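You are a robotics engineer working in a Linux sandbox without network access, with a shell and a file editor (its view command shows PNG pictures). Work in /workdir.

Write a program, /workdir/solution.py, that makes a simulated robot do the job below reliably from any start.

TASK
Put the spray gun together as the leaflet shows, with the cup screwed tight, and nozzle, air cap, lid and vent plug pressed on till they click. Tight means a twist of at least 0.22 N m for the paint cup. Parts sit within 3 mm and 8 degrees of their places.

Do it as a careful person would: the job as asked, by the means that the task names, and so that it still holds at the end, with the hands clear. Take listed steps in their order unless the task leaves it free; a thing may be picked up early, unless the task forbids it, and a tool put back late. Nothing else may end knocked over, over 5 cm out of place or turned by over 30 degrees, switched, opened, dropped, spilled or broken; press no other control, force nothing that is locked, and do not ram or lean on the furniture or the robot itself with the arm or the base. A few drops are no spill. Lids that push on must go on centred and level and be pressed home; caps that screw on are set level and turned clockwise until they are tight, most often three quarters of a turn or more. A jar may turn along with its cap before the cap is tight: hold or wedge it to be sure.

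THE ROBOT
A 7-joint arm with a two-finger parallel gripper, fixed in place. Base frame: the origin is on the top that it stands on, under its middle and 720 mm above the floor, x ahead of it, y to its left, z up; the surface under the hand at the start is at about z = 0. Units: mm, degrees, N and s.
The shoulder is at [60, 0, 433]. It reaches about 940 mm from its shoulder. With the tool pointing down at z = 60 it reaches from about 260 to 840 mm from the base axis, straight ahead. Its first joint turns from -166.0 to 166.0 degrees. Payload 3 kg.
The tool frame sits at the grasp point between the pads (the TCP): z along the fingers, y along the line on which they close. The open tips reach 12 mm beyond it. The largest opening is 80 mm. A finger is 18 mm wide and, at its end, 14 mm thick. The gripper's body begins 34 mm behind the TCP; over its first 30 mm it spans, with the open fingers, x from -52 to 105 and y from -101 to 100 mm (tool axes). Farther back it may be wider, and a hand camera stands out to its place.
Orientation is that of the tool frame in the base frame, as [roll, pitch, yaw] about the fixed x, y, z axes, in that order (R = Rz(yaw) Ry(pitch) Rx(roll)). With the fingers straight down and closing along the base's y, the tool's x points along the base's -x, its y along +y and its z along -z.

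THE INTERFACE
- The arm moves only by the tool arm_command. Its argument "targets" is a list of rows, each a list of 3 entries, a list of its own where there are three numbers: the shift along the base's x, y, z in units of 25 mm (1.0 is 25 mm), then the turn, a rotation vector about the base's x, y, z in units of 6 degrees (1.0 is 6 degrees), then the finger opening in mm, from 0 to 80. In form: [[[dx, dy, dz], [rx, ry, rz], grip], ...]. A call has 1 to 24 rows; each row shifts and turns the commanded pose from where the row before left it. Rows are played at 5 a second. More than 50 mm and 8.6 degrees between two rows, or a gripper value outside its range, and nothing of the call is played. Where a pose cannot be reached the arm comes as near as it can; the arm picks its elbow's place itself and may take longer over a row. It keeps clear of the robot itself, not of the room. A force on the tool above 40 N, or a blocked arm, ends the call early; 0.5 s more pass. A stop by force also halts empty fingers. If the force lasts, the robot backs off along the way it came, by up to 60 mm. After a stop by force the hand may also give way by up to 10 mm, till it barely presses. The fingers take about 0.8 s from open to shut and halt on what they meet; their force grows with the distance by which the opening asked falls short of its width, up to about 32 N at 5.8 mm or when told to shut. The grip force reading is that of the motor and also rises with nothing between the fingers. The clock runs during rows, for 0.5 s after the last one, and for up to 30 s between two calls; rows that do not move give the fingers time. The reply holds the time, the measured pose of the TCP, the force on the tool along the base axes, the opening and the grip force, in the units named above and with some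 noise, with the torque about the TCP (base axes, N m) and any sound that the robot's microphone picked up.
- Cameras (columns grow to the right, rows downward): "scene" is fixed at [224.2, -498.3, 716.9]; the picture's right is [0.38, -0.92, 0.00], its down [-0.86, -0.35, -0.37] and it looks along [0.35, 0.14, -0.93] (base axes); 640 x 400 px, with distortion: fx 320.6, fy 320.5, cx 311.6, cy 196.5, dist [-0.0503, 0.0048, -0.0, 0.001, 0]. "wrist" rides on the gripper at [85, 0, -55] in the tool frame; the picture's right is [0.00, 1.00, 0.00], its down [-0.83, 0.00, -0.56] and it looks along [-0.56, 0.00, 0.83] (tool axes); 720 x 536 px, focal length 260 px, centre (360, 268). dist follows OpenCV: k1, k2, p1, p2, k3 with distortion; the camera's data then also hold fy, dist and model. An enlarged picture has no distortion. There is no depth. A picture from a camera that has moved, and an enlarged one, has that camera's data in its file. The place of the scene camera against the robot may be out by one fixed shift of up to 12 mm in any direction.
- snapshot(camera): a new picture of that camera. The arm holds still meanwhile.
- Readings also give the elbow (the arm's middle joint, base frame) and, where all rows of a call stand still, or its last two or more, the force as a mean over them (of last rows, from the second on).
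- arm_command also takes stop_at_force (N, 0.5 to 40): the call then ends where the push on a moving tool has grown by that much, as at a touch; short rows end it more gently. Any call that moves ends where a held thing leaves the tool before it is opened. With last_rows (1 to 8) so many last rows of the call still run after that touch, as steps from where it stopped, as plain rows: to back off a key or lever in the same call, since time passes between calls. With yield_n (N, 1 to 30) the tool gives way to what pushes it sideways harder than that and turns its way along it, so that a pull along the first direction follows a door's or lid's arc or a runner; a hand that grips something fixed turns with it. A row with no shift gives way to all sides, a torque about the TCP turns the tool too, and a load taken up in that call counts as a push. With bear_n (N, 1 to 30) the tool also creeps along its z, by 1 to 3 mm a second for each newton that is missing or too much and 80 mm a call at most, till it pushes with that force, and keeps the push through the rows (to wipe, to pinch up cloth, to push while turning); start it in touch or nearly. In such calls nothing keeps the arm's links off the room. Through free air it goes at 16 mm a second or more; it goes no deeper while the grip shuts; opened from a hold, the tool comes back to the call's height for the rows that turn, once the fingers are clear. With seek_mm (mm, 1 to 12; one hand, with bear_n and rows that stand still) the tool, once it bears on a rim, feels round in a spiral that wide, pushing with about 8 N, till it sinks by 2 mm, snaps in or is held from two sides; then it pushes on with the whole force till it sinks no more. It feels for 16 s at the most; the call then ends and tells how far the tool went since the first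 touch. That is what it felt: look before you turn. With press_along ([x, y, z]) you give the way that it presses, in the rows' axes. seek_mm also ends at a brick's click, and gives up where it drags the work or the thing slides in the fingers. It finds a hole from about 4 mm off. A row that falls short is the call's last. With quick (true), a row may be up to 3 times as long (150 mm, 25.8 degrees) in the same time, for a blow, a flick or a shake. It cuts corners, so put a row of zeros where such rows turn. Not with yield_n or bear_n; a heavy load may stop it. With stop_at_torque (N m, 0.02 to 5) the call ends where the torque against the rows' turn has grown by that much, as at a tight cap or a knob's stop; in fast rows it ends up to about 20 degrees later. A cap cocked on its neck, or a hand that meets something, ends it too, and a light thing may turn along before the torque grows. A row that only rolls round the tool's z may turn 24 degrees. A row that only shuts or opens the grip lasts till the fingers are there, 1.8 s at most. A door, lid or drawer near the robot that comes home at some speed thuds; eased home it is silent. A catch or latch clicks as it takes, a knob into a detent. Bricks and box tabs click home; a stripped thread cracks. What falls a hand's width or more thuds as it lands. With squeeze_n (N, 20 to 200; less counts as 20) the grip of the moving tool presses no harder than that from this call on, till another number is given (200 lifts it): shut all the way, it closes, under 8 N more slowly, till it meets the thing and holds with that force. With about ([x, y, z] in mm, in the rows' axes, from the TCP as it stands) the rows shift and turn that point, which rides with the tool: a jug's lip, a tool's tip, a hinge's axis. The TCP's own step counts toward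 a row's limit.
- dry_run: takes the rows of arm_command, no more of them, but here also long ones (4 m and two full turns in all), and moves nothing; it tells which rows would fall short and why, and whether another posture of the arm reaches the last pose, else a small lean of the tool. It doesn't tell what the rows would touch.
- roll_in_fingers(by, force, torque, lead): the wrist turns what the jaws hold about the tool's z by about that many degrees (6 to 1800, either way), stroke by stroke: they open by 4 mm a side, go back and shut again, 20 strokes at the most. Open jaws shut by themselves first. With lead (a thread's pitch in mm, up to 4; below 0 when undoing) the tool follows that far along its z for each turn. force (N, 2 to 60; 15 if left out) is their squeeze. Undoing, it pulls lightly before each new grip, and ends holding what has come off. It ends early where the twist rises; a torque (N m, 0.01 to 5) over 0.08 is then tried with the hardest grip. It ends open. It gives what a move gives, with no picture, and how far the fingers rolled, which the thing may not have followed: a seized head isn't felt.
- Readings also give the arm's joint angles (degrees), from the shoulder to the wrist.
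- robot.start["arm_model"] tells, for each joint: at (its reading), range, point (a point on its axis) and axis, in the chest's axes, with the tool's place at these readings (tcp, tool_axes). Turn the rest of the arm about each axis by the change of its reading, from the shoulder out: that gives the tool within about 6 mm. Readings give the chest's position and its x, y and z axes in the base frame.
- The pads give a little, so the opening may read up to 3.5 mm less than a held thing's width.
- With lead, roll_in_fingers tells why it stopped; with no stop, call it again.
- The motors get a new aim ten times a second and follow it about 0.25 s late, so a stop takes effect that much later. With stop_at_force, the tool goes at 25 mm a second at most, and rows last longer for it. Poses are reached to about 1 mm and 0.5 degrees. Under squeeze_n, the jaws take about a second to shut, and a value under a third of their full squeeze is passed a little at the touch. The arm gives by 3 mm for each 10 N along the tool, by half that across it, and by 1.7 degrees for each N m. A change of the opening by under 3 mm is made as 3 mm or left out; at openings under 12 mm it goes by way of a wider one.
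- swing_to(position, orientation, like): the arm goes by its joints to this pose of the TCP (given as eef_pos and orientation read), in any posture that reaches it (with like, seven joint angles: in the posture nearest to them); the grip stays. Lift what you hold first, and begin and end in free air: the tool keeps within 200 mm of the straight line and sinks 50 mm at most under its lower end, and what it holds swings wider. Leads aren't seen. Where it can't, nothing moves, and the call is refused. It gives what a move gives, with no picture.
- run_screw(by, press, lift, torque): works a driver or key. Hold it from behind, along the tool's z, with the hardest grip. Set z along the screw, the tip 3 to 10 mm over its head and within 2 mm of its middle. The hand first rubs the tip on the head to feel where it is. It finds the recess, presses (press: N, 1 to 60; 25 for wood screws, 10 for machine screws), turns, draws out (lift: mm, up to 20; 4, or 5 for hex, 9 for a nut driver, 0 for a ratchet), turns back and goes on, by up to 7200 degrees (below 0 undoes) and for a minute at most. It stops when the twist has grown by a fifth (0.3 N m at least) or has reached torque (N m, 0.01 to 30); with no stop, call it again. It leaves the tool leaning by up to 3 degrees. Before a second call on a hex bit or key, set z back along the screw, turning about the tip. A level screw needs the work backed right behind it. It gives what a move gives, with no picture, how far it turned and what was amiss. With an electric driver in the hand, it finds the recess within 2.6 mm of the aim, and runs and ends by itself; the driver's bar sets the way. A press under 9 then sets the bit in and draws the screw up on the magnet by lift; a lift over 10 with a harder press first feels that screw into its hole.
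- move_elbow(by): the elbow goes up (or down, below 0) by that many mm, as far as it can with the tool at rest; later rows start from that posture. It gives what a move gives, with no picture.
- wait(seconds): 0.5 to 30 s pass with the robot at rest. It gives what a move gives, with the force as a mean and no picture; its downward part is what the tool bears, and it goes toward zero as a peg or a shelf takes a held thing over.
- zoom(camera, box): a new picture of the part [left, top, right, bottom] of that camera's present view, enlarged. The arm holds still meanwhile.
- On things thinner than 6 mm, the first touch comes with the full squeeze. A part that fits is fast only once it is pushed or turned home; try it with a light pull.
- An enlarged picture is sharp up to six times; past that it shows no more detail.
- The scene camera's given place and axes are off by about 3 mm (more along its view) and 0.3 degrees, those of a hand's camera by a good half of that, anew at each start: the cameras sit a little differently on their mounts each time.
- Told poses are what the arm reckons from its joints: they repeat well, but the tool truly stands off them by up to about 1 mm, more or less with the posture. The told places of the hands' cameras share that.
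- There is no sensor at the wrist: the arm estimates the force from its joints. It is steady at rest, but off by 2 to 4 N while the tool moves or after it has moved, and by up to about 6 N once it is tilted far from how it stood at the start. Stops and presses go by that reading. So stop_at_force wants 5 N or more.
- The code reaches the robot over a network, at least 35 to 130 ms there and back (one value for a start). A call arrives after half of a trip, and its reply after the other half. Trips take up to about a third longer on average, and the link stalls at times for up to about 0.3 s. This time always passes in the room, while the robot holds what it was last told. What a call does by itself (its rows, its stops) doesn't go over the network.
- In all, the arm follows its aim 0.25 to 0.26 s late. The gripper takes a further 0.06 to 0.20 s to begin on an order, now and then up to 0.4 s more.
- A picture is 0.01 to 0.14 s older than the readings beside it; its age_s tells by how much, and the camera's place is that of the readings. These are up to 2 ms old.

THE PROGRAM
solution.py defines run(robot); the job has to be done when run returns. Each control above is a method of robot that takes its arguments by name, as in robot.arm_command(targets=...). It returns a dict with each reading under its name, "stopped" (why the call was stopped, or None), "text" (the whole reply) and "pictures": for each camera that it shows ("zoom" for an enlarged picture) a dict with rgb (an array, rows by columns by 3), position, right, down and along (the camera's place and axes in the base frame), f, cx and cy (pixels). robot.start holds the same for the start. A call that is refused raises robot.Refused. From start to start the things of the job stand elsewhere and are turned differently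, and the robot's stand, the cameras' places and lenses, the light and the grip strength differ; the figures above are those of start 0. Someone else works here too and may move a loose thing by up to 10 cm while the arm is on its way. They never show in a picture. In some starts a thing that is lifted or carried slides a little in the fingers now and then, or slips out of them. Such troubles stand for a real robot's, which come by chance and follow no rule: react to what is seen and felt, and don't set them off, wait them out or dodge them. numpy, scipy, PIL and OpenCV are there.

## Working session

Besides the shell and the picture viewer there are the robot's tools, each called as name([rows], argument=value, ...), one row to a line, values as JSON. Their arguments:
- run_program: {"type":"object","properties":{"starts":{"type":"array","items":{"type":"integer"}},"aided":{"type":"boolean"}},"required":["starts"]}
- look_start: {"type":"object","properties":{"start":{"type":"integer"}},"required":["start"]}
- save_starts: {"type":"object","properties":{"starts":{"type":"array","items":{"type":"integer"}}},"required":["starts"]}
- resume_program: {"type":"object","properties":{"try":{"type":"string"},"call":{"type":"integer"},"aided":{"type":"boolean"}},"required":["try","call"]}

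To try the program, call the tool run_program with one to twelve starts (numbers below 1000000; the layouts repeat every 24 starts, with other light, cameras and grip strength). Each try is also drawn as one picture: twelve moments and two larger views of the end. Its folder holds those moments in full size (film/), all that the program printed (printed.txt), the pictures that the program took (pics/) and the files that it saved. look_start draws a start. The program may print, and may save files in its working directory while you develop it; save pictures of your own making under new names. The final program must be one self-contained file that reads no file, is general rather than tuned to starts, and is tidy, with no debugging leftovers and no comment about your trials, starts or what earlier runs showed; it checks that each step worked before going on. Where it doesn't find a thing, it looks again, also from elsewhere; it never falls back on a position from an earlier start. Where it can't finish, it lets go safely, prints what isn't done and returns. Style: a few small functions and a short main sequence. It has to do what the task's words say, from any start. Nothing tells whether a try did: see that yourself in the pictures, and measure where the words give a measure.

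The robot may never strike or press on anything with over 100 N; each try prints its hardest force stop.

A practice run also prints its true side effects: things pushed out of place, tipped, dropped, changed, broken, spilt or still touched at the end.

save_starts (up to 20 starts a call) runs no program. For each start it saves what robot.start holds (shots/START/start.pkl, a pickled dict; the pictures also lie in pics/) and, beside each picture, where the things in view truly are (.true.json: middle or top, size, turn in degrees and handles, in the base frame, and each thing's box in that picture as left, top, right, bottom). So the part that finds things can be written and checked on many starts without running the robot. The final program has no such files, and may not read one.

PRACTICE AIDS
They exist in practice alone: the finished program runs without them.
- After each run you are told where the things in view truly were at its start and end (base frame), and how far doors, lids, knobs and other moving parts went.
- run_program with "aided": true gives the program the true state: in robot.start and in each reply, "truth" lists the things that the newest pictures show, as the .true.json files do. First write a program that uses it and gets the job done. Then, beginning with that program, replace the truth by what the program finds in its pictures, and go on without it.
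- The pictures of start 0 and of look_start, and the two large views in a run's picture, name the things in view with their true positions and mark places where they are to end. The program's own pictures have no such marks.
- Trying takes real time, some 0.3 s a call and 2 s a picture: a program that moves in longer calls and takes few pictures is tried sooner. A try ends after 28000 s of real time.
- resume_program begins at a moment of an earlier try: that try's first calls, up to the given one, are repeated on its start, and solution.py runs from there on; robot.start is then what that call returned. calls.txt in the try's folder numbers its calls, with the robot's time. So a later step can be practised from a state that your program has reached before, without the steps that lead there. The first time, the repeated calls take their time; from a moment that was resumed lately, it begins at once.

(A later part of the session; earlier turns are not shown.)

```bash
cd /workdir; cat src/39_parts.py src/40_arm.py src/38_bench.py
```

```text
# ---------------------------------------------------------------- the parts

Grasp = namedtuple("Grasp", "cost held")
PAD_MIDDLE, PAD_HALF = 3.2 * Z, 8.8

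# A part's place in the gun's frame, and distances from there along its axis: where it is clear of all that is on
# the gun, where it meets its socket, how near it stays on by itself, and how near the grip can bring it.
Seat = namedtuple("Seat", "pose clear meets stays proud")

# How the fingers press a part home: the height of the face they bear on, and their opening.
Press = namedtuple("Press", "face opening")


class Part:
    """A part of the gun. Its frame has the origin at the end that goes on first, and z back along its axis.

    tilts are the angles from upright at which it can rest. band is the (from, to, radius) stretch where the fingers
    hold it. leans are the best angle between the fingers and the way it goes on, and the largest at which the hand
    camera still sees it go on.
    """

    def __init__(self, name, outline, tilts, band, leans, seat, press=None, clicks=False, horns=False):
        self.name, self.tilts, self.band, self.leans, self.seat, self.press = name, tilts, band, leans, seat, press
        self.shape, self.clicks = Shape([Lathe(outline)]), clicks
        self.outline = np.array(outline + [(3, 35)] * horns, float)
        (self.radius, self.length), self.width = self.outline.max(0), 2 * band[2]
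        self.size = 0.75 * np.hypot(self.radius, self.length / 2)
        self.cloud = self.shape.lathes[0].surface(self.size / 28)
        self.cloud = self.cloud[self.cloud[:, 2] < 22.1] if horns else self.cloud
        self.rolls = (0, 180) if horns else range(0, 360, 15)
        self.slices = [(26, 35, 15.5)] * horns
        for a, b in zip(outline, outline[1:]):
            steps = np.linspace(a, b, int(abs(b[0] - a[0]) / 4) + 2)
            self.slices += [(p[1], q[1], max(p[0], q[0])) for p, q in zip(steps, steps[1:]) if q[1] > p[1]]

    def middle(self, pose):
        return carry(pose, (0, 0, self.length / 2))

    def corners(self, pose, margin=0.0):
        sides = [-self.radius - margin, self.radius + margin]
        return carry(pose, grid(sides, sides, [-margin, self.length + margin]))

    def blocks(self, pose):
        return [rod(pose, (0, 0, low), (0, 0, high), radius) for low, high, radius in self.slices]

    @cached_property
    def skin(self):
        """Points round its outside."""
        rings = {(h, radius) for low, high, radius in self.slices for h in np.linspace(low, high, int((high - low) / 12) + 2)}
        return np.array([radius * heading(angle) + h * Z for h, radius in rings for angle in range(0, 360, 15)])

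    def balls(self, pose):
        return np.column_stack([carry(pose, self.skin[::2]), np.zeros(len(self.skin) // 2)])

    def lying(self, tilt):
        """Its pose at that tilt on a level surface through the origin, with its middle on the z axis."""
        axis = carry(spin(Y, tilt), Z)
        return frame(-axis * X * self.length / 2 - Z * (self.outline @ [-axis[0], axis[2]]).min(), axis, Y)

    @cached_property
    def grasps(self):
        """For each lean of the fingers, the ways to hold it, the best first. The fingers close along its x."""
        low, high, radius = self.band
        half, found = (high - low) / 2, {}
        offsets = grid(np.arange(-half - 11, half + 11, max(0.4, half / 8)), np.arange(-9, 9.1, 1.0))
        for lean in np.arange(-135, 136, 7.5):
            aside, _, ahead = spin(Y, lean)[:3, :3].T
            middles = offsets @ [ahead, aside]
            band = middles[:, None] + np.linspace(-half, half, 90)[:, None] * ahead
            touching = np.abs(band).max(2) < PAD_HALF - 0.4
            touch = touching.mean(1) * 2 * half / min(2 * half, 14)
            off_middle = norm((band * touching[..., None]).sum(1)) / np.maximum(touching.sum(1), 1)
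            costs = 5 * np.maximum(0, 1 - touch) + (off_middle / 7) ** 2 + (offsets[:, 0] / max(half, 20)) ** 2 / 3
            found[lean] = [Grasp(costs[k], frame(PAD_MIDDLE + middles[k] + (low + half) * ahead, -ahead, Y))
                           for k in np.argsort(costs) if touch[k] > 0.5]
        return found


def upright(height):
    return shift((0, 0, height))


NOZZLE = Part(
    "nozzle", [(0, 0), (4, 0), (5, 1), (5, 7.8), (9.35, 7.8), (9.35, 18.65), (6.9, 18.65), (2.05, 21.2), (1.75, 25.75),
               (0, 25.75)],
    (0, 57, 90, 137), (8, 18.6, 9.4), (-90, 60), Seat(BARREL @ upright(38.2), 8, 8, 5.6, 3), Press(18.65, 14), clicks=True)
CAP = Part(
    "air cap", [(13.6, 22), (13.6, 1), (14.6, 0), (17.2, 0), (17.2, 22.05), (16.9, 26.1), (2.8, 26.1), (2.8, 22)],
    (0, 90, 147), (1, 25, 17.2), (-90, 15), Seat(BARREL @ upright(38), 26, 8, 3.8, 0), Press(35, 14), clicks=True, horns=True)
STRAINER = Part(
    "strainer", [(0, 0), (5.7, 0), (5.7, 11.5), (8.5, 11.5), (8.5, 13.3), (5.45, 13.3), (5.45, 37.5), (0, 37.5)],
    (0, 97, 180), (14, 37.5, 5.5), (0, 75), Seat(upright(149.2), 11.5, 11.5, 5, 0))
SEAL = Part(
    "seal", [(9.9, 4.5), (9.9, 0), (14.5, 0), (14.5, 4.5), (9.9, 4.5)],
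    (0, 90), (0, 4.5, 14.5), (0, 60), Seat(upright(146.5), 41, 15, 11.5, 1), Press(4.5, 23))
CUP = Part(
    "cup", [(10.9, 20), (10.9, 0), (14.6, 0), (14.6, 20.2), (25.1, 32.9), (25.1, 81.9), (22.8, 81.9), (22.8, 34)],
    (0, 72, 90, 180), (34, 81, 25.1), (60, 105), Seat(upright(151), 36, 11, 6.5, 4))
SIEVE = Part(
    "sieve", [(0, 0), (16.5, 0), (21, 18), (24.8, 18), (24.8, 20), (19.45, 20), (14.75, 2.2), (4.5, 2.2), (4.5, 31.8),
              (0, 31.8)],
    (0, 65, 150, 180), (23, 31.8, 4.5), (0, 60), Seat(upright(215), 18, 10, 5, 0))
LID = Part(
    "lid", [(25.3, 8), (25.3, 0), (28.4, 0), (28.4, 10), (8.5, 31.2), (8.5, 36.1), (4.9, 36.1), (3.9, 35.1), (3.9, 28)],
    (0, 127, 180), (0, 10, 28.4), (0, 75), Seat(upright(225), 23, 11, 5.5, 0), Press(36.1, 3), clicks=True)
PLUG = Part(
    "vent plug", [(0, 0), (2.6, 0), (3.55, 1), (3.55, 8), (7.85, 8), (7.85, 19.8), (0, 19.8)],
    (0, 58, 90, 180), (8, 19.8, 7.9), (45, 75), Seat(upright(253.1), 8, 8, 5.0, 3), Press(19.8, 3), clicks=True)
PARTS = [NOZZLE, CAP, STRAINER, SEAL, CUP, SIEVE, LID, PLUG]

# The two square horns on the face of the air cap.
HORN_CORNERS = grid((9.2, 14.8), (-3.1, 3.1), (27.3, 33.9))
HORNS = Shape(lines=[carry(side, (a, b)) for side in (BASE, spin(Z, 180)) for a in HORN_CORNERS for b in HORN_CORNERS
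                     if (a < b).sum() == 1 and (a <= b).all()],
              blocks=[box(side, (9.5, -2.8, 26), (14.5, 2.8, 33.6)) for side in (BASE, spin(Z, 180))], screens=CAP.shape.lathes)


# ---------------------------------------------------------------- the arm

MOUNT = frame((85, 0, -55), (-0.5623, 0, 0.8269), Y)
LENS = (259.6, 360.0, 268.0)
PICTURE_SIZE = np.array([720, 536])


def tool_for_view(target, look, up, distance):
    """The tool pose at which the hand camera sees the target in the part of its picture that the hand leaves free."""
    camera = frame(target - unit(look) * distance, look, np.cross(up, look)) @ spin(X, -10)
    return camera @ inverse(MOUNT)


class Arm:
    """Moves the robot and keeps its latest readings.

    part is what it holds, held that part's pose in the tool frame, offers how often it was brought to the gun so held.
    """

    def __init__(self, robot, room):
        self.robot, self.room = robot, room
        self.opening, self.heard, self.table_colour = 80.0, "", TABLE_COLOUR
        self.part, self.held, self.offers = None, None, 0
        self.read(robot.start)
        self.aim = self.pose
        self.told_mount = inverse(self.pose) @ Picture(robot.start["pictures"]["wrist"]).pose
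        self.mount = self.told_mount

    def read(self, reply):
        self.pose = shift(reply["eef_pos"])
        self.pose[:3, :3] = Rotation.from_euler("xyz", reply["orientation"], degrees=True).as_matrix()
        self.posture = np.radians(reply["joint angles"])
        self.width = reply["gripper_width"]
        self.force = np.array(reply["ft_force"], float)

    def call(self, control, **arguments):
        try:
            reply = getattr(self.robot, control)(**arguments)
        except self.robot.Refused as refusal:
            raise NoWay(f"{control} was refused: {refusal}") from None
        self.heard += "".join(line for line in reply.get("text", "").splitlines() if line.startswith("heard"))
        if "eef_pos" in reply:
            self.read(reply)
        if reply.get("stopped") or control in ("swing_to", "roll_in_fingers"):
            self.aim = self.pose
        if self.part and (self.width < 3 or "left the tool" in (reply.get("stopped") or "")):
            self.part = None
            raise Trouble("it is not in the fingers")
        return reply

    def balls(self):
        return np.vstack([hand_balls(self.width), self.part.balls(self.held)]) if self.part else hand_balls(self.width)

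    def rows_through(self, poses):
        steps = [difference(a, b) for a, b in zip([self.aim, *poses], poses)]
        return [[(move / 25).tolist(), (turn / 6).tolist(), self.opening] for move, turn in steps]

    def can_follow(self, poses):
        """Whether the links stay clear on a straight move through the poses, and the robot finds them in reach."""
        poses = poses[::-1][::(len(poses) + 23) // 24][::-1]
        gaps = self.room.gaps_along(self.posture, poses, self.balls(), with_tool=False)
        if gaps.min() < min(-5, gaps[0] - 2):
            return False
        return "would fall short" not in self.call("dry_run", targets=self.rows_through(poses))

    def trace(self, poses, **options):
        """Move the arm's aim through poses, a row for each; gives the reason if it was stopped."""
        if not self.can_follow(poses):
            raise Trouble("the arm cannot go that way")
        rows, self.aim = self.rows_through(poses), poses[-1]
        for first in range(0, len(rows), 24):
            stopped = self.call("arm_command", targets=rows[first:first + 24], **options)["stopped"]
            if stopped:
                return stopped
        return None

    def line(self, pose, step=25.0, turn=7.0, **options):
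        """Move the arm's aim straight to a pose, by at most step mm and turn degrees a row."""
        return self.trace(in_steps(self.aim, pose, step, turn), **options)

    def move(self, pose, step=25.0, **options):
        """Move straight to a pose through what should be free air."""
        for allowed in (2.5, 6.0):
            stopped = self.line(pose, step, **options)
            if stopped:
                raise Trouble("a move was stopped: " + stopped)
            if norm(self.pose[:3, 3] - pose[:3, 3]) < allowed:
                return
            self.aim = self.pose
        raise Trouble("a move fell short")

    def settle(self, pose):
        """Bring the tool exactly to a pose close by, in free air."""
        for _ in range(4):
            move, rotation = difference(self.pose, pose)
            if norm(move) < 0.3 and norm(rotation) < 0.4:
                break
            self.line(moved(self.aim, 0.7 * move, 0.7 * rotation), step=2.0, turn=2.0)

    def rest(self, count=1, **options):
        self.call("arm_command", targets=[[[0, 0, 0], [0, 0, 0], self.opening]] * count, **options)

    def push(self, direction, force, most=17.9):
        """Go on slowly along a direction till the push has grown by that force; tells whether it did."""
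        return bool(self.line(shift(most * unit(direction)) @ self.aim, step=max(0.75, most / 23.9), stop_at_force=force))

    def bear(self, direction, force, rows=3, **options):
        """Creep along a direction till the tool pushes with that force."""
        self.rest(rows, bear_n=force, press_along=unit(direction).tolist(), **options)
        self.aim = self.pose

    def grip(self, opening):
        if opening != self.opening:
            self.opening = float(opening)
            self.rest()

    def swing(self, start, goal, splits=5):
        """Swing by the joints from one posture to another; in halves if the swing is wide or the robot refuses it."""
        axes, origins = link_frames(goal[None])
        try:
            if not is_gentle(start, goal):
                raise NoWay("a swing is too wide")
            reply = self.call("swing_to", position=origins[6][0].tolist(), like=np.degrees(goal).tolist(),
                              orientation=Rotation.from_matrix(axes[6][0]).as_euler("xyz", degrees=True).tolist())
        except NoWay:
            if not splits:
                raise
            self.swing(start, (start + goal) / 2, splits - 1)
            self.swing((start + goal) / 2, goal, splits - 1)
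            return
        if reply["stopped"]:
            raise Trouble("a swing was stopped: " + reply["stopped"])

    def travel(self, pose, posture):
        """Swing to a tool pose, in this posture, round all obstacles."""
        path = self.room.route(self.posture, posture, self.balls())
        if path is None:
            raise NoWay("no free path")
        for start, goal in zip(path, path[1:]):
            self.swing(start, goal)
        if norm(self.pose[:3, 3] - pose[:3, 3]) > 5:
            raise NoWay("a swing fell short")

    def choose(self, options, balls=None, effort=40):
        """Of (cost, poses) options, the index and the first posture of the cheapest that the arm can follow."""
        balls = self.balls() if balls is None else balls
        found = []
        for index in np.argsort([cost for cost, _ in options]):
            cost, poses = options[index]
            if found and (cost > min(found)[0] or len(found) >= effort):
                break
            postures, _, costs = self.room.postures_along(poses, balls)
            if len(postures):
                costs = cost + costs + 0.1 * norm(postures - self.posture)
                found.append((costs.min(), index, postures[np.argmin(costs)]))
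        return sorted(found)

    def go_to_best(self, options):
        """Travel to the first pose of the best option that works; gives that option's index."""
        problem = NoWay("out of reach")
        for _, index, posture in self.choose(options)[:4]:
            try:
                self.travel(options[index][1][0], posture)
                return index
            except NoWay as trouble:
                problem = trouble
        raise problem

    def carry_to_best(self, options):
        """Like go_to_best, but slowly and low over the table if the arm can, since a part may slip."""
        balls, turns, found = self.balls(), [], []
        for index, (cost, poses) in enumerate(options):
            short = difference(self.pose, poses[0])[1]
            turns += [(cost + norm(turn) / 150, index, turn) for turn in (short, short - 360 * unit(short)) if norm(turn) < 250]
        for cost, index, turn in sorted(turns, key=lambda choice: choice[0])[:24]:
            if found and cost > min(found)[0] - 0.5:
                break
            way = self.room.low_way(self.pose, options[index][1][0], turn, balls)
            ends = self.room.postures_along(way, balls, self.posture[None])[1] if way else []
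            costs = self.room.postures_along(options[index][1], balls, ends)[2] if len(ends) else []
            found += [(cost + end_cost, len(found), index, way) for end_cost in costs]
        for *_, index, way in sorted(found)[:3]:
            poses = options[index][1]
            if self.can_follow(way[1:] + poses[1:]):
                if self.trace(way[1:]):
                    raise Trouble("it was stopped on its way")
                return index
        return self.go_to_best(options)

    def picture(self, points=None):
        """A picture of the hand camera at rest, enlarged so that it just holds the points."""
        self.rest()
        if points is None:
            picture = Picture(self.call("snapshot", camera="wrist")["pictures"]["wrist"])
        else:
            seen = local(self.pose @ self.mount, points)
            pixels = np.clip(LENS[0] * seen[:, :2] / np.maximum(seen[:, 2:], 20) + LENS[1:], 0, PICTURE_SIZE)
            size = PICTURE_SIZE * np.clip(((np.ptp(pixels, axis=0) + 12) / PICTURE_SIZE).max(), 1 / 6, 1)
            corner = np.clip((pixels.min(0) + pixels.max(0) - size) / 2, 0, PICTURE_SIZE - size)
            area = np.concatenate([corner, corner + size]).round().astype(int).tolist()
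            picture = Picture(self.call("zoom", camera="wrist", box=area)["pictures"]["zoom"])
        picture.tool = picture.pose @ inverse(self.told_mount)
        picture.pose = picture.tool @ self.mount
        picture.opening, picture.table_colour = self.width, self.table_colour
        return picture


# ---------------------------------------------------------------- the bench round the gun

def gun_blocks(gun):
    blocks = [rod(gun @ BARREL, (0, 0, start), (0, 0, end), radius) for start, end, radius in
              ((-98, 30, 12), (23.5, 30, 21.5), (30, 37.5, 17.4), (37.5, 46, 13.5))]
    return blocks + [
        rod(gun, (0, 0, 125), (0, 0, 146.3), 14), rod(gun, (0, 0, 146), (0, 0, 160), 9.5),
        rod(gun, (-47, 0, 125), (-47, -26, 125), 8), box(gun, (-94, -4, 135), (-57, 4, 163)),
        box(gun @ shift((-56, 0, 120)) @ spin(Y, 14), (-14, -11, -92), (14, 11, 0)),
        box(gun, (-38, -5, 50), (-17, 5, 115)), box(gun, (-96, -19, 0), (-60, 16, 34))]


def fixture_blocks(gun):
    """The gun's foot plate, the jig with its peg and the tray with its rails."""
    blocks = [box(gun, (-123, -40, 0), (37, 40, 5)), box(gun, (-350, -80, 0), (-190, 40, 18)),
              rod(gun, (-270, -55, 18), (-270, -55, 26), 12.5), rod(gun, (-270, -55, 26), (-270, -55, 35), 8),
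              box(gun, (175, -55, 0), (325, 15, 18))]
    blocks += [rod(gun, (x, y, 5), (x, y, 9), 6) for x in (-111, 26) for y in (-30, 30)]
    return blocks + [box(gun, (200, -31, 18), (230, -9, 21)), box(gun, (270, -35, 18), (310, -5, 21))]


class Bench:
    """The gun and the fixed things round it."""

    def __init__(self, room, gun):
        self.gun = gun = frame(gun[:3, 3] * [1, 1, 0], Z, gun[:3, 0])
        self.fixtures = fixture_blocks(gun)
        room.things.update(gun=gun_blocks(gun), fixtures=self.fixtures, wall=[box(gun, (-2000, 435, 0), (2000, 900, 2000))])

    def on_table(self, points):
        p = local(self.gun, points)
        return (np.abs(p[..., 0] - 10) < 670) & (p[..., 1] > -395) & (p[..., 1] < 430)

    def height_under(self, point):
        """The height of the table, or of the fixture on it, at a point."""
        tops = [block.pose[2, 3] + block.half[2] for block in self.fixtures
                if block_distance(block, [(point[0], point[1], block.pose[2, 3])])[0] < 0]
        return max(tops, default=0.0) + 0.5


def leaflet_blocks(foot):
    return [box(foot @ spin(X, -27), (-216, -5, -5), (216, 25, 303)), box(foot, (-216, 120, 0), (216, 205, 255)),
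            box(foot, (-216, 60, 0), (216, 130, 125))]
```

```bash
cd /workdir; cat src/60_looking.py; cat dev/build.sh dev/ed.py dev/lg.sh dev/fin.py
```

```text
# ---------------------------------------------------------------- looking at the work

GOOD_FIT = 0.5
SLIP_TURNS = (0, -15, 15, -35, 35)


class Job:
    """The arm, and what is known of the work: the poses of the loose parts and of those on the gun."""

    def __init__(self, robot):
        self.room = Room(robot.start["pictures"]["scene"]["position"])
        self.arm = Arm(robot, self.room)
        self.bench = None
        self.loose, self.mounted = {}, {}

    def seat(self, part):
        return self.bench.gun @ part.seat.pose

    def forget(self, part):
        for known in (self.loose, self.mounted):
            known.pop(part, None)
        self.room.things.pop(part.name, None)

    def note(self, part, pose, known):
        self.forget(part)
        known[part] = pose
        self.room.things[part.name] = part.blocks(pose)

    def covers(self, *without):
        """The blocks that can hide things on the table."""
        return self.room.blocks(["table", "fixtures", "wall", *(part.name for part in [*self.loose, *without])])

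    def assembly(self, without):
        """The lathes of the gun and of the parts on it, in the gun's frame."""
        return GUN.lathes + [lathe.at(inverse(self.bench.gun) @ pose) for part, pose in self.mounted.items()
                             if part is not without for lathe in part.shape.lathes]


def go_to_view(arm, points, distance, covers=(), weights=None, tilt=0.0, axis=Z):
    """Bring the hand camera to where it sees the points from about that tilt off the axis, with little in the way."""
    target, options = (points.min(0) + points.max(0)) / 2, []
    for slant, side in [(0, 0)] + [(slant, side) for slant in (15, 30, 45, 60) for side in range(0, 360, 30)]:
        look = carry(spin(heading(side), slant), -Z)
        hidden = np.average(shadowed(target - look * distance, points, covers), weights=weights)
        cost = abs(angle_between(-look, axis) - tilt) / (15 if tilt < 45 else 5) + 12 * hidden
        options += [(cost, [tool_for_view(target, look, heading(up), distance)]) for up in range(0, 360, 30)]
    gaps = arm.room.tool_gap(np.array([poses[0] for _, poses in options]), arm.balls())
    arm.go_to_best([option for option, gap in zip(options, gaps) if gap > 12])


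def calibrate_camera(arm):
    """Find how the hand camera really sits on the tool, from the finger pads."""
    for _ in range(3):
        mount, share = mount_from_pads(arm.picture(carry(arm.pose, grid([-9, 9], [-56, 56], [-8, 12]))))
        if share > 0.6:
            arm.mount = mount
            return
        arm.line(arm.pose @ spin(Z, 25))


def find_gun(arm):
    """The rough pose of the gun: glimpsed from afar, and confirmed from above."""
    pictures = [Picture(shot) for shot in arm.robot.start["pictures"].values()]
    for bearing in (0, 50, -50, 100, -100, 0):
        glimpses = sorted((matches[0] for picture in pictures for matches in gun_sightings(picture)), key=lambda seen: -seen.score)
        for glimpse in [seen for seen in glimpses if seen.score > 0.15 and norm(seen.pose[:3, 3]) < 950][:3]:
            around = glimpse.pose[:3, 3] + grid([-130, 130], [-130, 130], [110])
            go_to_view(arm, around, 330)
            picture = arm.picture(around)
            found = [confirmed(matches, GUN, picture, (5, 5, 0.5, 0.05, 0.05, 6), 7) for matches in gun_sightings(picture)[:3]]
            if found and max(seen.share for seen in found) > 0.45:
                return max(found, key=lambda seen: seen.share).pose
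        go_to_view(arm, 480 * heading(bearing)[None], 560)
        pictures = [arm.picture(), Picture(arm.call("snapshot", camera="scene")["pictures"]["scene"])]
    raise Trouble("the gun was not found")


def measure_gun(job):
    """Measure the gun closely, from three sides of one place above it."""
    arm, gun, pictures = job.arm, job.bench.gun, []
    above = frame(carry(gun, 215 * Z), -Z, gun[:3, 0])
    options = [(abs(start) % 90 / 45, [above @ spin(Z, start + turn) for turn in range(-90, 91, 30)]) for start in range(0, 360, 45)]
    options = [option for option in options if job.room.tool_gap(np.array(option[1]), arm.balls()).min() > 10]
    for pose in options[arm.go_to_best(options)][1][::3]:
        arm.move(pose, turn=20)
        pictures.append(arm.picture(carry(gun, grid([-100, 50], [-18, 18], [110, 162]))))
    gun, share = fit(GUN, gun, pictures, (3, 3, 2, 0.05, 0.05, 2), 4)
    if share < 0.45:
        raise Trouble("the gun could not be measured")
    job.bench = Bench(job.room, gun)


def measure_leaflet(job):
    """Take the colour of the table, and find the leaflet, which stands somewhere behind the gun."""
    arm, gun = job.arm, job.bench.gun
    job.room.things["leaflet"] = [box(gun @ shift((0, 90, 0)) @ spin(X, -27), (-330, 0, 0), (330, 200, 305))]
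    table = carry(gun, grid(np.arange(-450, 450, 15), np.arange(-280, 120, 15), [0]))
    for tilt in (0, 25, 40):
        go_to_view(arm, carry(gun, grid([-250, 0, 250], [-100, 200], [0])), 520, tilt=tilt)
        picture = arm.picture()
        columns, rows = picture.project(table[picture.shows(table, STAND)]).astype(int).T
        arm.table_colour = picture.table_colour = np.median(picture.rgb[rows, columns], 0)
        leaflet = find_leaflet(picture, gun)
        if leaflet.score > 0.3:
            job.room.things["leaflet"] = leaflet_blocks(leaflet.pose)
            return


def is_another(job, part, pose, eye):
    """Whether what looks like this part at a pose is one of the other parts that are known to lie there."""
    sight = unit(part.middle(pose) - eye)
    return any(norm(np.cross(sight, other.middle(there) - eye)) < 0.8 * max(other.size, part.size)
               for other, there in job.loose.items() if other is not part)


def identify(job, picture, parts):
    """Note those of the parts that a picture shows; what looks like two of them goes to the better match."""
    found = [(seen, part) for part in parts for seen in part_sightings(picture, part, job.bench, job.covers())]
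    for seen, part in sorted(found, key=lambda pair: -pair[0].score):
        if seen.score > 0.42 and part not in job.loose and not is_another(job, part, seen.pose, picture.eye):
            seen = seen if seen.score > 0.64 else look_closely(job, part, seen.pose)
            if seen:
                job.note(part, seen.pose, job.loose)


def look_closely(job, part, pose):
    """Look for a part round a pose, from near by and from more than one side if need be."""
    for tilt in (10, 40):
        go_to_view(job.arm, carry(pose, part.skin), 200, job.covers(part), tilt=tilt)
        seen = best_sighting(job, part, job.arm.picture(part.corners(pose, 25)))
        if seen.score > 0.56:
            return seen
    return None


def best_sighting(job, part, picture):
    found = part_sightings(picture, part, job.bench, job.covers(part))
    return best([seen for seen in found if not is_another(job, part, seen.pose, picture.eye)] + [Sighting(0.0, BASE)])


def survey(job, parts):
    """Look over the table, the likeliest stretches first, till the parts are found."""
    plan = grid(np.arange(-630, 661, 30), np.arange(-370, 421, 30), [12])
    spots = carry(job.bench.gun, plan)
    worth = np.where((np.abs(plan[:, 0]) < 470) & (plan[:, 1] > -290) & (plan[:, 1] < 200), 1.0, 0.1)
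    if len(parts) == 1:
        worth += 8 * (norm((spots - job.arm.pose[:3, 3])[:, :2]) < 150)
    worth *= ~shadowed(carry(job.bench.gun, (0, -100, 500)), spots, job.room.things["leaflet"] + STAND[1:])
    nearby = norm(spots[:, None] - spots) < 230
    for _ in range(16):
        missing = [part for part in parts if part not in job.loose]
        if not missing:
            return
        near = nearby[np.argmax(nearby @ worth)]
        try:
            go_to_view(job.arm, spots[near], 440, job.covers(), worth[near] ** 2)
            picture = job.arm.picture(spots[near])
            worth[picture.shows(spots, job.covers())] *= 0.1
            identify(job, picture, missing)
        except Trouble as trouble:
            print("A view was left out:", trouble)
        worth[near] *= 0.7


def grounded(part, pose, height, eye):
    """The pose, moved along the line of sight till the part's lowest point is at that height."""
    sight = part.middle(pose) - eye
    return shift(sight / sight[2] * (height - carry(pose, part.skin)[:, 2].min())) @ pose


def leaning_too(picture, part, pose, covers):
    """The best fit near a pose, which may also be that the part leans on something."""
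    middle, height = part.middle(pose), carry(pose, part.skin)[:, 2].min()
    found = [sighting(picture, part, pose, (2, 2, 0.3, 1, 1, 4), 3.5, covers)]
    for tilt, side in grid((12, 26), range(0, 360, 45)):
        guess = grounded(part, shift(middle) @ spin(heading(side), tilt) @ shift(-middle) @ pose, height, picture.eye)
        seen = sighting(picture, part, guess, (2, 2, 0.5, 6, 6, 6), 3.5, covers, doubt=0.08)
        found.append(seen._replace(pose=grounded(part, seen.pose, height, picture.eye)))
    return best(found)


def look_before_taking(job, part):
    """Bring the pose of a loose part up to date, with the hand right over it."""
    pose = job.loose[part]
    for margin in (8, 45):
        picture = job.arm.picture(part.corners(pose, margin))
        seen, afresh = leaning_too(picture, part, pose, job.covers(part)), best_sighting(job, part, picture)
        if afresh.score > 0.4:
            afresh = leaning_too(picture, part, afresh.pose, job.covers(part))
            seen = afresh if afresh.score > seen.score + 0.04 else seen
        if seen.share > 0.55:
            rolled = with_horns(picture, seen.pose) if part is CAP else None
            job.note(part, seen.pose if rolled is None else rolled, job.loose)
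            return
    job.forget(part)
    raise Trouble("it is no longer where it was")


def slipped(arm, turn, slide):
    """The pose of the part in the hand if it has turned between the pads, and slid along and across its axis."""
    low, high, _ = arm.part.band
    pivot = carry(arm.held, Z * np.clip(local(arm.held, PAD_MIDDLE)[2], low + 2, high - 2))
    along = arm.held[:3, 2]
    return arm.pose @ shift(pivot + slide @ np.array([along, np.cross(Y, along)])) @ spin(Y, turn) @ shift(-pivot) @ arm.held


def look_in_hand(job):
    """Measure how the part sits in the fingers; tells whether it could be made out."""
    arm, part = job.arm, job.arm.part
    pose = arm.pose @ arm.held
    picture = arm.picture(part.corners(pose, 6))
    options = dict(covers=job.room.things["gun"], size_doubt=0.1 / part.radius, axes=arm.pose)
    seen = sighting(picture, part, pose, (1, 0.5, 1, 1, 6, 1), 2.5, **options)
    doubt = 0.06 if seen.share > GOOD_FIT and norm(part.middle(seen.pose) - part.middle(pose)) < 1.5 else -0.03
    guesses = [slipped(arm, turn, slide) for turn in SLIP_TURNS for slide in ((0, 0), (5, 0), (-5, 0), (0, 5), (0, -5))]
    seen = best([seen] + [sighting(picture, part, guess, (3, 1, 3, 3, 10, 3), 3.5, doubt=doubt, **options)
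                          for guess in guesses + [seen.pose]])
    if seen.share < 0.4:
        return False
    rolled = with_horns(picture, seen.pose) if part is CAP else seen.pose
    arm.held = inverse(arm.pose) @ (seen.pose if rolled is None else rolled)
    return rolled is not None


def look_at_seat(job, part):
    """The seat of a part as the hand camera sees it from where it is, and the picture that shows it."""
    arm, gun, seat = job.arm, job.bench.gun, job.seat(part)
    picture = arm.picture(carry(seat, grid([-30, 30], [-30, 30], [-30, part.length + 10])))
    covers = part.blocks(arm.pose @ arm.held if arm.part else job.mounted.get(part, seat))
    aside = 0.3 + angle_between(arm.pose[:3, 2], -Z) / 120
    shape = Shape(job.assembly(part), blocks=GUN.blocks)
    seen, share = fit(shape, gun, [picture], (aside, aside, 0.8, 0.03, 0.03, 0.1), 2.2, covers)
    return (seen @ part.seat.pose if share > 0.3 else seat), picture


def look_on_gun(job, part):
    """The pose of a part on the gun, relative to its seat, or None if it is not seen there."""
    arm = job.arm
    seat, picture = look_at_seat(job, part)
    expected = local(seat, (arm.pose @ arm.held)[:3, 3])[2] if arm.part else 0.0

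    def fitted(guess, doubt, *arguments, **options):
        screens = [lathe.at(inverse(guess) @ seat @ inverse(part.seat.pose)) for lathe in job.assembly(part)]
        shape = Shape(part.shape.lathes, screens=screens)
        pose, share = fit(shape, guess, [picture], *arguments, **options)
        return share - doubt, pose, shape

    found = [fitted(seat @ upright(proud), 0.005 * abs(proud - expected), (0.4, 0.4, 2, 3, 3, 4), 2.2, axes=seat)
             for proud in np.arange(0, part.seat.meets + 1, 3)]
    share, pose, shape = max(found, key=itemgetter(0))
    if arm.part:
        found = [fitted(slipped(arm, turn, (slide, 0)), 0.06 + 0.01 * slide, (1, 0.7, 1, 2, 8, 2), 3, axes=arm.pose)
                 for turn in SLIP_TURNS for slide in (0, 3, 6)]
    elif share < 0.68:
        found = [fitted(seat @ upright(proud) @ spin(heading(side), tilt), 0.06, (1.5, 1.5, 2, 7, 7, 4), 3, axes=seat)
                 for proud, tilt in ((part.seat.meets - 3, 13), (part.seat.meets, 26)) for side in range(0, 360, 45)]
    least = overlap(picture, part, pose, ()) - 0.02
    found = [other for other in found if other[0] > share and overlap(picture, part, other[1], ()) > least]
    share, pose, shape = max(found, key=itemgetter(0), default=(share, pose, shape))
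    colour = coloured(picture, part, shape, pose)
    rolled = with_horns(picture, pose) if part is CAP else None
    if share > 0.55 and colour > 0.1 or share > 0.35 and (colour > 0.5 or arm.part):
        return inverse(seat) @ (pose if rolled is None else rolled)
    return None


def inspect(job, part, afresh=False):
    """Look from near by and from the side for a part on the gun, and note where it is; tells whether it is there."""
    arm, seat = job.arm, job.seat(part)
    sight = carry(arm.pose, arm.mount[:3, 3]) - part.middle(seat)
    if afresh or norm(sight) > 220 or not 35 < angle_between(sight, seat[:3, 2]) < 75 or arm.opening < 80:
        arm.grip(80)
        go_to_view(arm, part.middle(seat)[None], 170, tilt=60 if afresh else 50, axis=seat[:3, 2])
    seen = look_on_gun(job, part)
    if seen is None:
        job.forget(part)
    else:
        job.note(part, seat @ seen, job.mounted)
    return seen is not None


#!/bin/bash
cd /workdir; cat src/*.py "$@" > solution.py
def sub(f,a,b,n=1):
    f='/workdir/'+(f if '/' in f else __import__('glob').glob('/workdir/src/'+f+'*')[0][9:])
    s=open(f).read(); assert a in s,(f,a); open(f,'w').write(s.replace(a,b) if n==0 else s.replace(a,b,n))
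def between(f,a,b,new):
    f='/workdir/'+(f if '/' in f else __import__('glob').glob('/workdir/src/'+f+'*')[0][9:])
    s=open(f).read(); i=s.index(a); j=s.index(b,i+1) if b else len(s); open(f,'w').write(s[:i]+new+s[j:])
#!/bin/bash
# lg.sh RUNGLOB [grep pattern]
for d in /workdir/runs/$1*; do echo "== $(basename $d)"; grep -v "part_sightings\|   swing \|^ *[0-9]* *[0-9]* *\(survey\|take\|close_on\|put_on\)" $d/log.txt | grep -E "${2:-.}" | sed 's/stopped in row [0-9]*: //; s/; the commanded pose is now the measured one//; s/it sank and bears again, or is held from two sides/SANK/; s/the tool went since the first touch/went/; s/arm_command //; s/the force on the tool changed by as much.*tool got/FSTOP/; s/(the readings are from after the stop)//; s/  */ /g; s/\[ /[/g' | cut -c1-${3:-220}; done
import sys,glob,re
for pat in sys.argv[1:]:
  for d in sorted(glob.glob('/workdir/runs/'+pat+'*')):
    try: L=open(d+'/log.txt').read().splitlines()
    except: continue
    out=[]; last=None; pressed=False
    for l in L:
        if 'look_on_gun' in l: last=l
        if 'press_home' in l: pressed=True
        m=re.search(r'>>> The (.*) is on',l)
        if m:
            v=re.search(r'\[\s*(\S+)\s+(\S+)\s+(\S+)\s*\].*tilt (\S+)',last)
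            out.append('%s%s %.1f/%.1f'%(m.group(1)[-4:],'*' if pressed else '',float(v.group(3)),float(v.group(4)))); pressed=False
    print(d.split('/')[-1][:12].ljust(12),' | '.join(out))
```

```bash
cd /workdir; ls runs | tail -8; dev/lg.sh 035_start111 . 200 | head -70; python3 dev/fin.py 034 035
```

```text
034_start91
034_start92
035_start100
035_start111
035_start93
035_start94
035_start95
035_start97
== 035_start111
 2 1 calibrate_camera ['0.92'] [-1.58 -1.78 0.6 -0.03 -0. 0.03] 0.0s
 5 3 find_gun [499.48 148.28 -0. ] ['0.72', '0.31', '0.27', '0.24'] v001_gun 1.0s
 8 7 find_leaflet 0.76 [-86. 200. 0.] [178. 159. 132.] v002_leaflet 0.4s
 21 19 measure_gun [0.63 0.32 0.82 -0. -0.01 0.05] 0.58 0.6s
 27 30 best_sighting v003_closecup 0.9s
 27 30 identify v004_survey ['nozzle', 'air cap', 'lid'] 5.0s
 33 37 best_sighting v005_closenozzle 0.3s
 33 37 identify v006_survey [] 1.5s
 33 37 choose_taking nozzle direct c1.5 lean -90 tilt 1 open 12 held [-14.23 0. 7.2 ] at [213. -21. 28.] 1.1s
 36 43 best_sighting v007_closenozzle 0.3s
 36 43 look_before_taking [-1.26 -0.3 0.02 0. 0.85 0.71] 0.79 0.84 err [-0.98 1.22 -0.54] v008_prenozzle 1.2s
 60 59 look_in_hand True [-0.57 -0.61 -0.01 0.02 -2.15 -0.37] 0.77 0.78 w 17.8 err [-1.76 1.28 -0.55] v009_handnozzle 0.6s
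 63 63 carry 9 top 132 [9. 32. 6. 125. -10. 21. -157.] off [-1. -0. 1. 0. -2. -0. 1.]
 67 65 look_in_hand True [0.19 -0.33 0.59 -0. -0.21 0.09] 0.76 0.77 w 17.8 err [-1.11 1.09 0.29] v010_handnozzle 0.6s
 69 67 look_at_seat [-0.04 0.07 0.6 ] 0.81 v011_seatnozzle 0.2s
 83 76 . {'stop_at_force': 8} at [56.79 -1.01 132.9 ] F [1.59 -1.61 0.7 ] w 17.8 FSTOP []
 85 79 . {'stop_at_force': 15} at [54.59 -1.09 134.5 ] F [-1.81 -1.59 4.5 ] w 17.8 FSTOP []
 87 80 look_at_seat [-0.06 0.01 0.79] 0.85 v012_seatnozzle 0.2s
 87 80 look_on_gun [0.06 -0.05 3.54] 0.74 col 0.62 HELD tilt 5.8 [4.81 -0.9 2. ] v013_onnozzle 0.5s
 87 80 feel_in True 0.6s
 93 86 look_at_seat [-0.11 0.34 0.85] 0.77 0.1s
 93 86 look_on_gun [0.01 -0.04 3.93] 0.73 col 0.68 tilt 6.0 [4.81 -0.9 2. ] v014_onnozzle 0.3s
 109 98 . {'stop_at_force': 7} at [70.7 0.52 128.7 ] F [2.29 -1.01 -0.4 ] w 14.5 FSTOP []
 111 102 . {'stop_at_force': 24} at [70.2 0.22 128.9 ] F [2.3 -0.61 -0.1 ] w 14.5 FSTOP []
 113 106 . {'stop_at_force': 27} at [69.49 -0.37 128.8 ] F [2.89 -2.72 1.1 ] w 14.8 FSTOP []
 115 110 . {'stop_at_force': 33} at [68.09 -0.97 128.8 ] F [1. -0.01 0.2 ] w 23.6 FSTOP []
 122 120 . {} at [87.7 1.53 157.5 ] F [1.4 -0.41 0.4 ] w 80.0 ['heard: thud']
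 122 120 press_home False heard: thud 0.3s
 124 121 look_at_seat [-0.05 -0.08 0.71] 0.82 0.1s
 124 121 look_on_gun None 0.33 col 0.00 tilt -1.0 [37.72 -18.08 -114. ] v015_onnozzle 0.5s
 124 121 >>> Trouble with the nozzle: it is not on the gun.
 124 121 get_clear
 126 122 look_at_seat [-0.05 -0.09 0.73] 0.82 0.2s
 126 122 look_on_gun None 0.35 col 0.00 tilt -1.0 [25.74 -14.01 -114. ] v016_onnozzle 0.6s
 133 134 best_sighting v017_closenozzle 0.4s
 133 134 identify v018_survey [] 1.0s
 133 134 choose_taking nozzle direct c3.8 lean -75 tilt 15 open 12 held [-14.88 0. 10.29] at [83. -14. 9.] 0.2s
 138 141 best_sighting v019_closenozzle 0.4s
 138 141 look_before_taking [-1.68 0.36 0.05 0.03 0.25 0.13] 0.76 0.78 err [-1.78 0.77 0.42] v020_prenozzle 1.3s
 162 157 look_in_hand True [0.14 -0.64 -0.51 -0.22 0.78 -0.79] 0.87 0.87 w 17.8 err [-0.67 1.36 0.54] v021_handnozzle 0.7s
 165 160 carry 4 top 131 [4. 38. 11. 111. -3. 47. -164.] off [1. -0. -1. 0. 1. -1. -1.]
 169 162 look_in_hand True [0.13 -0.03 -0.17 0.02 0.01 0.08] 0.85 0.85 w 17.8 err [-0.84 1.34 0.94] v022_handnozzle 0.6s
 171 164 look_at_seat [-0.07 -0.07 0.68] 0.80 v023_seatnozzle 0.2s
 185 173 . {'stop_at_force': 8} at [60.09 -0.92 131. ] F [1.2 -0.31 1.3 ] w 17.8 FSTOP []
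 187 175 . {'stop_at_force': 15} at [58.99 -1.22 131.2 ] F [1.5 -0.51 0.7 ] w 17.8 FSTOP []
 189 176 look_at_seat [-0.08 -0.16 0.81] 0.78 v024_seatnozzle 0.2s
 189 176 look_on_gun [0.01 -0.13 4.24] 0.83 col 0.55 HELD tilt 0.4 [4.81 -0.9 0. ] v025_onnozzle 0.6s
 189 176 feel_in True 0.6s
 196 183 look_at_seat [-0.36 0.24 1.04] 0.75 0.2s
 196 183 look_on_gun [-0.04 -0.05 4.72] 0.72 col 0.65 tilt 0.4 [4.81 -0.9 0. ] v026_onnozzle 0.3s
 204 193 . {'stop_at_force': 7} at [70.6 0.22 129.4 ] F [3.09 -1.42 0.2 ] w 14.2 FSTOP []
 206 198 . {'stop_at_force': 24} at [66.5 0.04 130. ] F [1.99 -1.71 -0.3 ] w 14.2 FSTOP ['heard: snap']
 208 201 . {'stop_at_force': 27} at [66.09 -0.36 128.9 ] F [2.79 -1.92 -0.3 ] w 14.2 FSTOP []
 213 205 press_home True heard: snap 0.2s
 215 206 look_at_seat [-0.05 0.11 0.63] 0.80 0.1s
 215 206 look_on_gun [-0.02 -0.02 0. ] 0.68 col 0.70 tilt 1.6 [-0.19 -0.87 0. ] v027_onnozzle 0.3s
 215 206 >>> The nozzle is on.
 215 206 choose_taking air cap direct c0.2 lean -90 tilt 0 open 12 held [-12.5 -0. 3.2] at [289. -21. 35.] 0.8s
 218 210 best_sighting v028_closeaircap 0.4s
 218 210 with_horns ('by 2', 'level 2.0') 0.2s
 218 210 look_before_taking [-0.94 -0.19 0.02 2. -0.12 -0.22] 0.86 0.86 err [-1.64 0.99 0.19] v029_preaircap 1.8s
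 242 228 with_horns ('by 2', 'level -2.0') 0.2s
 242 228 look_in_hand True [0.11 -0.89 -0.21 -2. -0.08 -0.37] 0.82 0.85 w 33.4 err [-1.24 1.22 0.6 ] v030_handaircap 0.8s
 245 232 carry 12 top 128 [10. 34. 4. 121. -1. 24. -166.] off [-1. 0. 0. 0. -0. -0. 0.]
 249 234 with_horns ('by 0', 'level 0.1') 0.2s
 249 234 look_in_hand True [0.27 0.14 -0.46 -0. -0.09 0.13] 0.84 0.84 w 33.4 err [-0.95 0.91 0.3 ] v031_handaircap 0.8s
 251 236 look_at_seat [-0.03 -0.07 0.49] 0.90 v032_seataircap 0.2s
 265 246 . {'stop_at_force': 8} at [53.29 -0.79 127.3 ] F [2.29 -2.31 -0.1 ] w 33.4 FSTOP []
 267 249 . {'stop_at_force': 15} at [53.29 -0.69 127.4 ] F [1.99 -1.91 -0.4 ] w 33.4 FSTOP []
034_start87  zzle* 0.4/1.1 |  cap -0.1/0.4 | iner 0.7/1.4 | seal* -0.5/1.4 | cup -0.2/0.7 | ieve 0.5/0.1 | lid* 0.4/0.1 | plug 0.0/0.5
034_start88  zzle* 0.1/0.4 |  cap -0.5/0.4 | iner 0.3/0.5 | seal* 0.8/0.4 | cup 0.2/0.3 | ieve -1.2/0.3 | lid* 0.1/0.1 | plug -0.4/1.9
034_start89  zzle* 0.2/0.7 |  cap -0.3/0.4 | iner 0.2/1.1 | seal* -0.5/1.2 | cup -0.4/0.8 | ieve -0.2/0.0 | lid* 0.0/0.1 | plug 0.1/0.9
034_start90  zzle* 0.4/0.9 |  cap -0.1/0.4 | iner 0.0/0.9 | seal* -0.2/1.4 | cup -0.4/0.8 | ieve -1.1/0.4 | lid 0.4/0.1 | plug* 0.4/0.9
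034_start91  zzle* 0.1/0.2 |  cap -0.1/0.1 | iner 0.7/1.1 | seal* -0.9/0.2 | cup -0.4/1.0 | ieve -1.1/0.0 | lid 0.4/0.0 | plug* 0.1/0.3
034_start92  zzle* 0.0/0.3 |  cap -0.3/0.6 | iner 0.3/0.5 | seal* -0.3/0.5 | cup -0.3/0.7 | ieve -0.3/0.3 | lid -0.1/0.3 | plug* -0.1/1.0
035_start100 zzle* 0.4/0.8 |  cap -0.2/0.4 | iner 0.6/1.0 | seal* -0.5/0.8 | cup -0.3/0.7 | ieve -0.8/0.2 | lid* 0.3/0.1 | plug* 0.1/1.1
035_start111 zzle* 0.0/1.6 |  cap -0.6/0.4 | iner 0.6/0.9 | seal* 0.5/0.4 | cup -0.1/0.7 | ieve -0.9/0.1 | lid* -0.1/0.1 | plug* 0.0/0.9
035_start93  zzle* 0.2/0.6 |  cap -0.1/0.4 | iner 0.4/0.3 | seal* -0.5/1.2 | cup -0.2/0.5 | ieve 0.1/0.3 | lid* 0.3/0.4 | plug* 0.1/0.9
035_start94  zzle* 0.3/0.3 |  cap -0.1/0.4 | iner 0.4/0.7 | seal* 0.3/1.0 | cup 0.1/0.2 | ieve 0.5/0.1 | lid* 0.4/0.2 | plug* -0.1/1.8
035_start95  zzle* 0.0/0.6 |  cap -0.4/0.4 | iner 0.4/0.9 | seal* -1.1/0.4 | cup -0.4/0.8 | ieve -1.0/0.2 | lid* 0.1/0.2 | plug* 0.2/1.0
035_start97  zzle* -0.1/0.3 |  cap -0.2/0.4 | iner 0.1/0.7 | seal* -0.8/0.5 | cup -0.3/0.2 | ieve -0.3/0.0 | lid* -0.0/0.2 | plug -0.5/2.0
```

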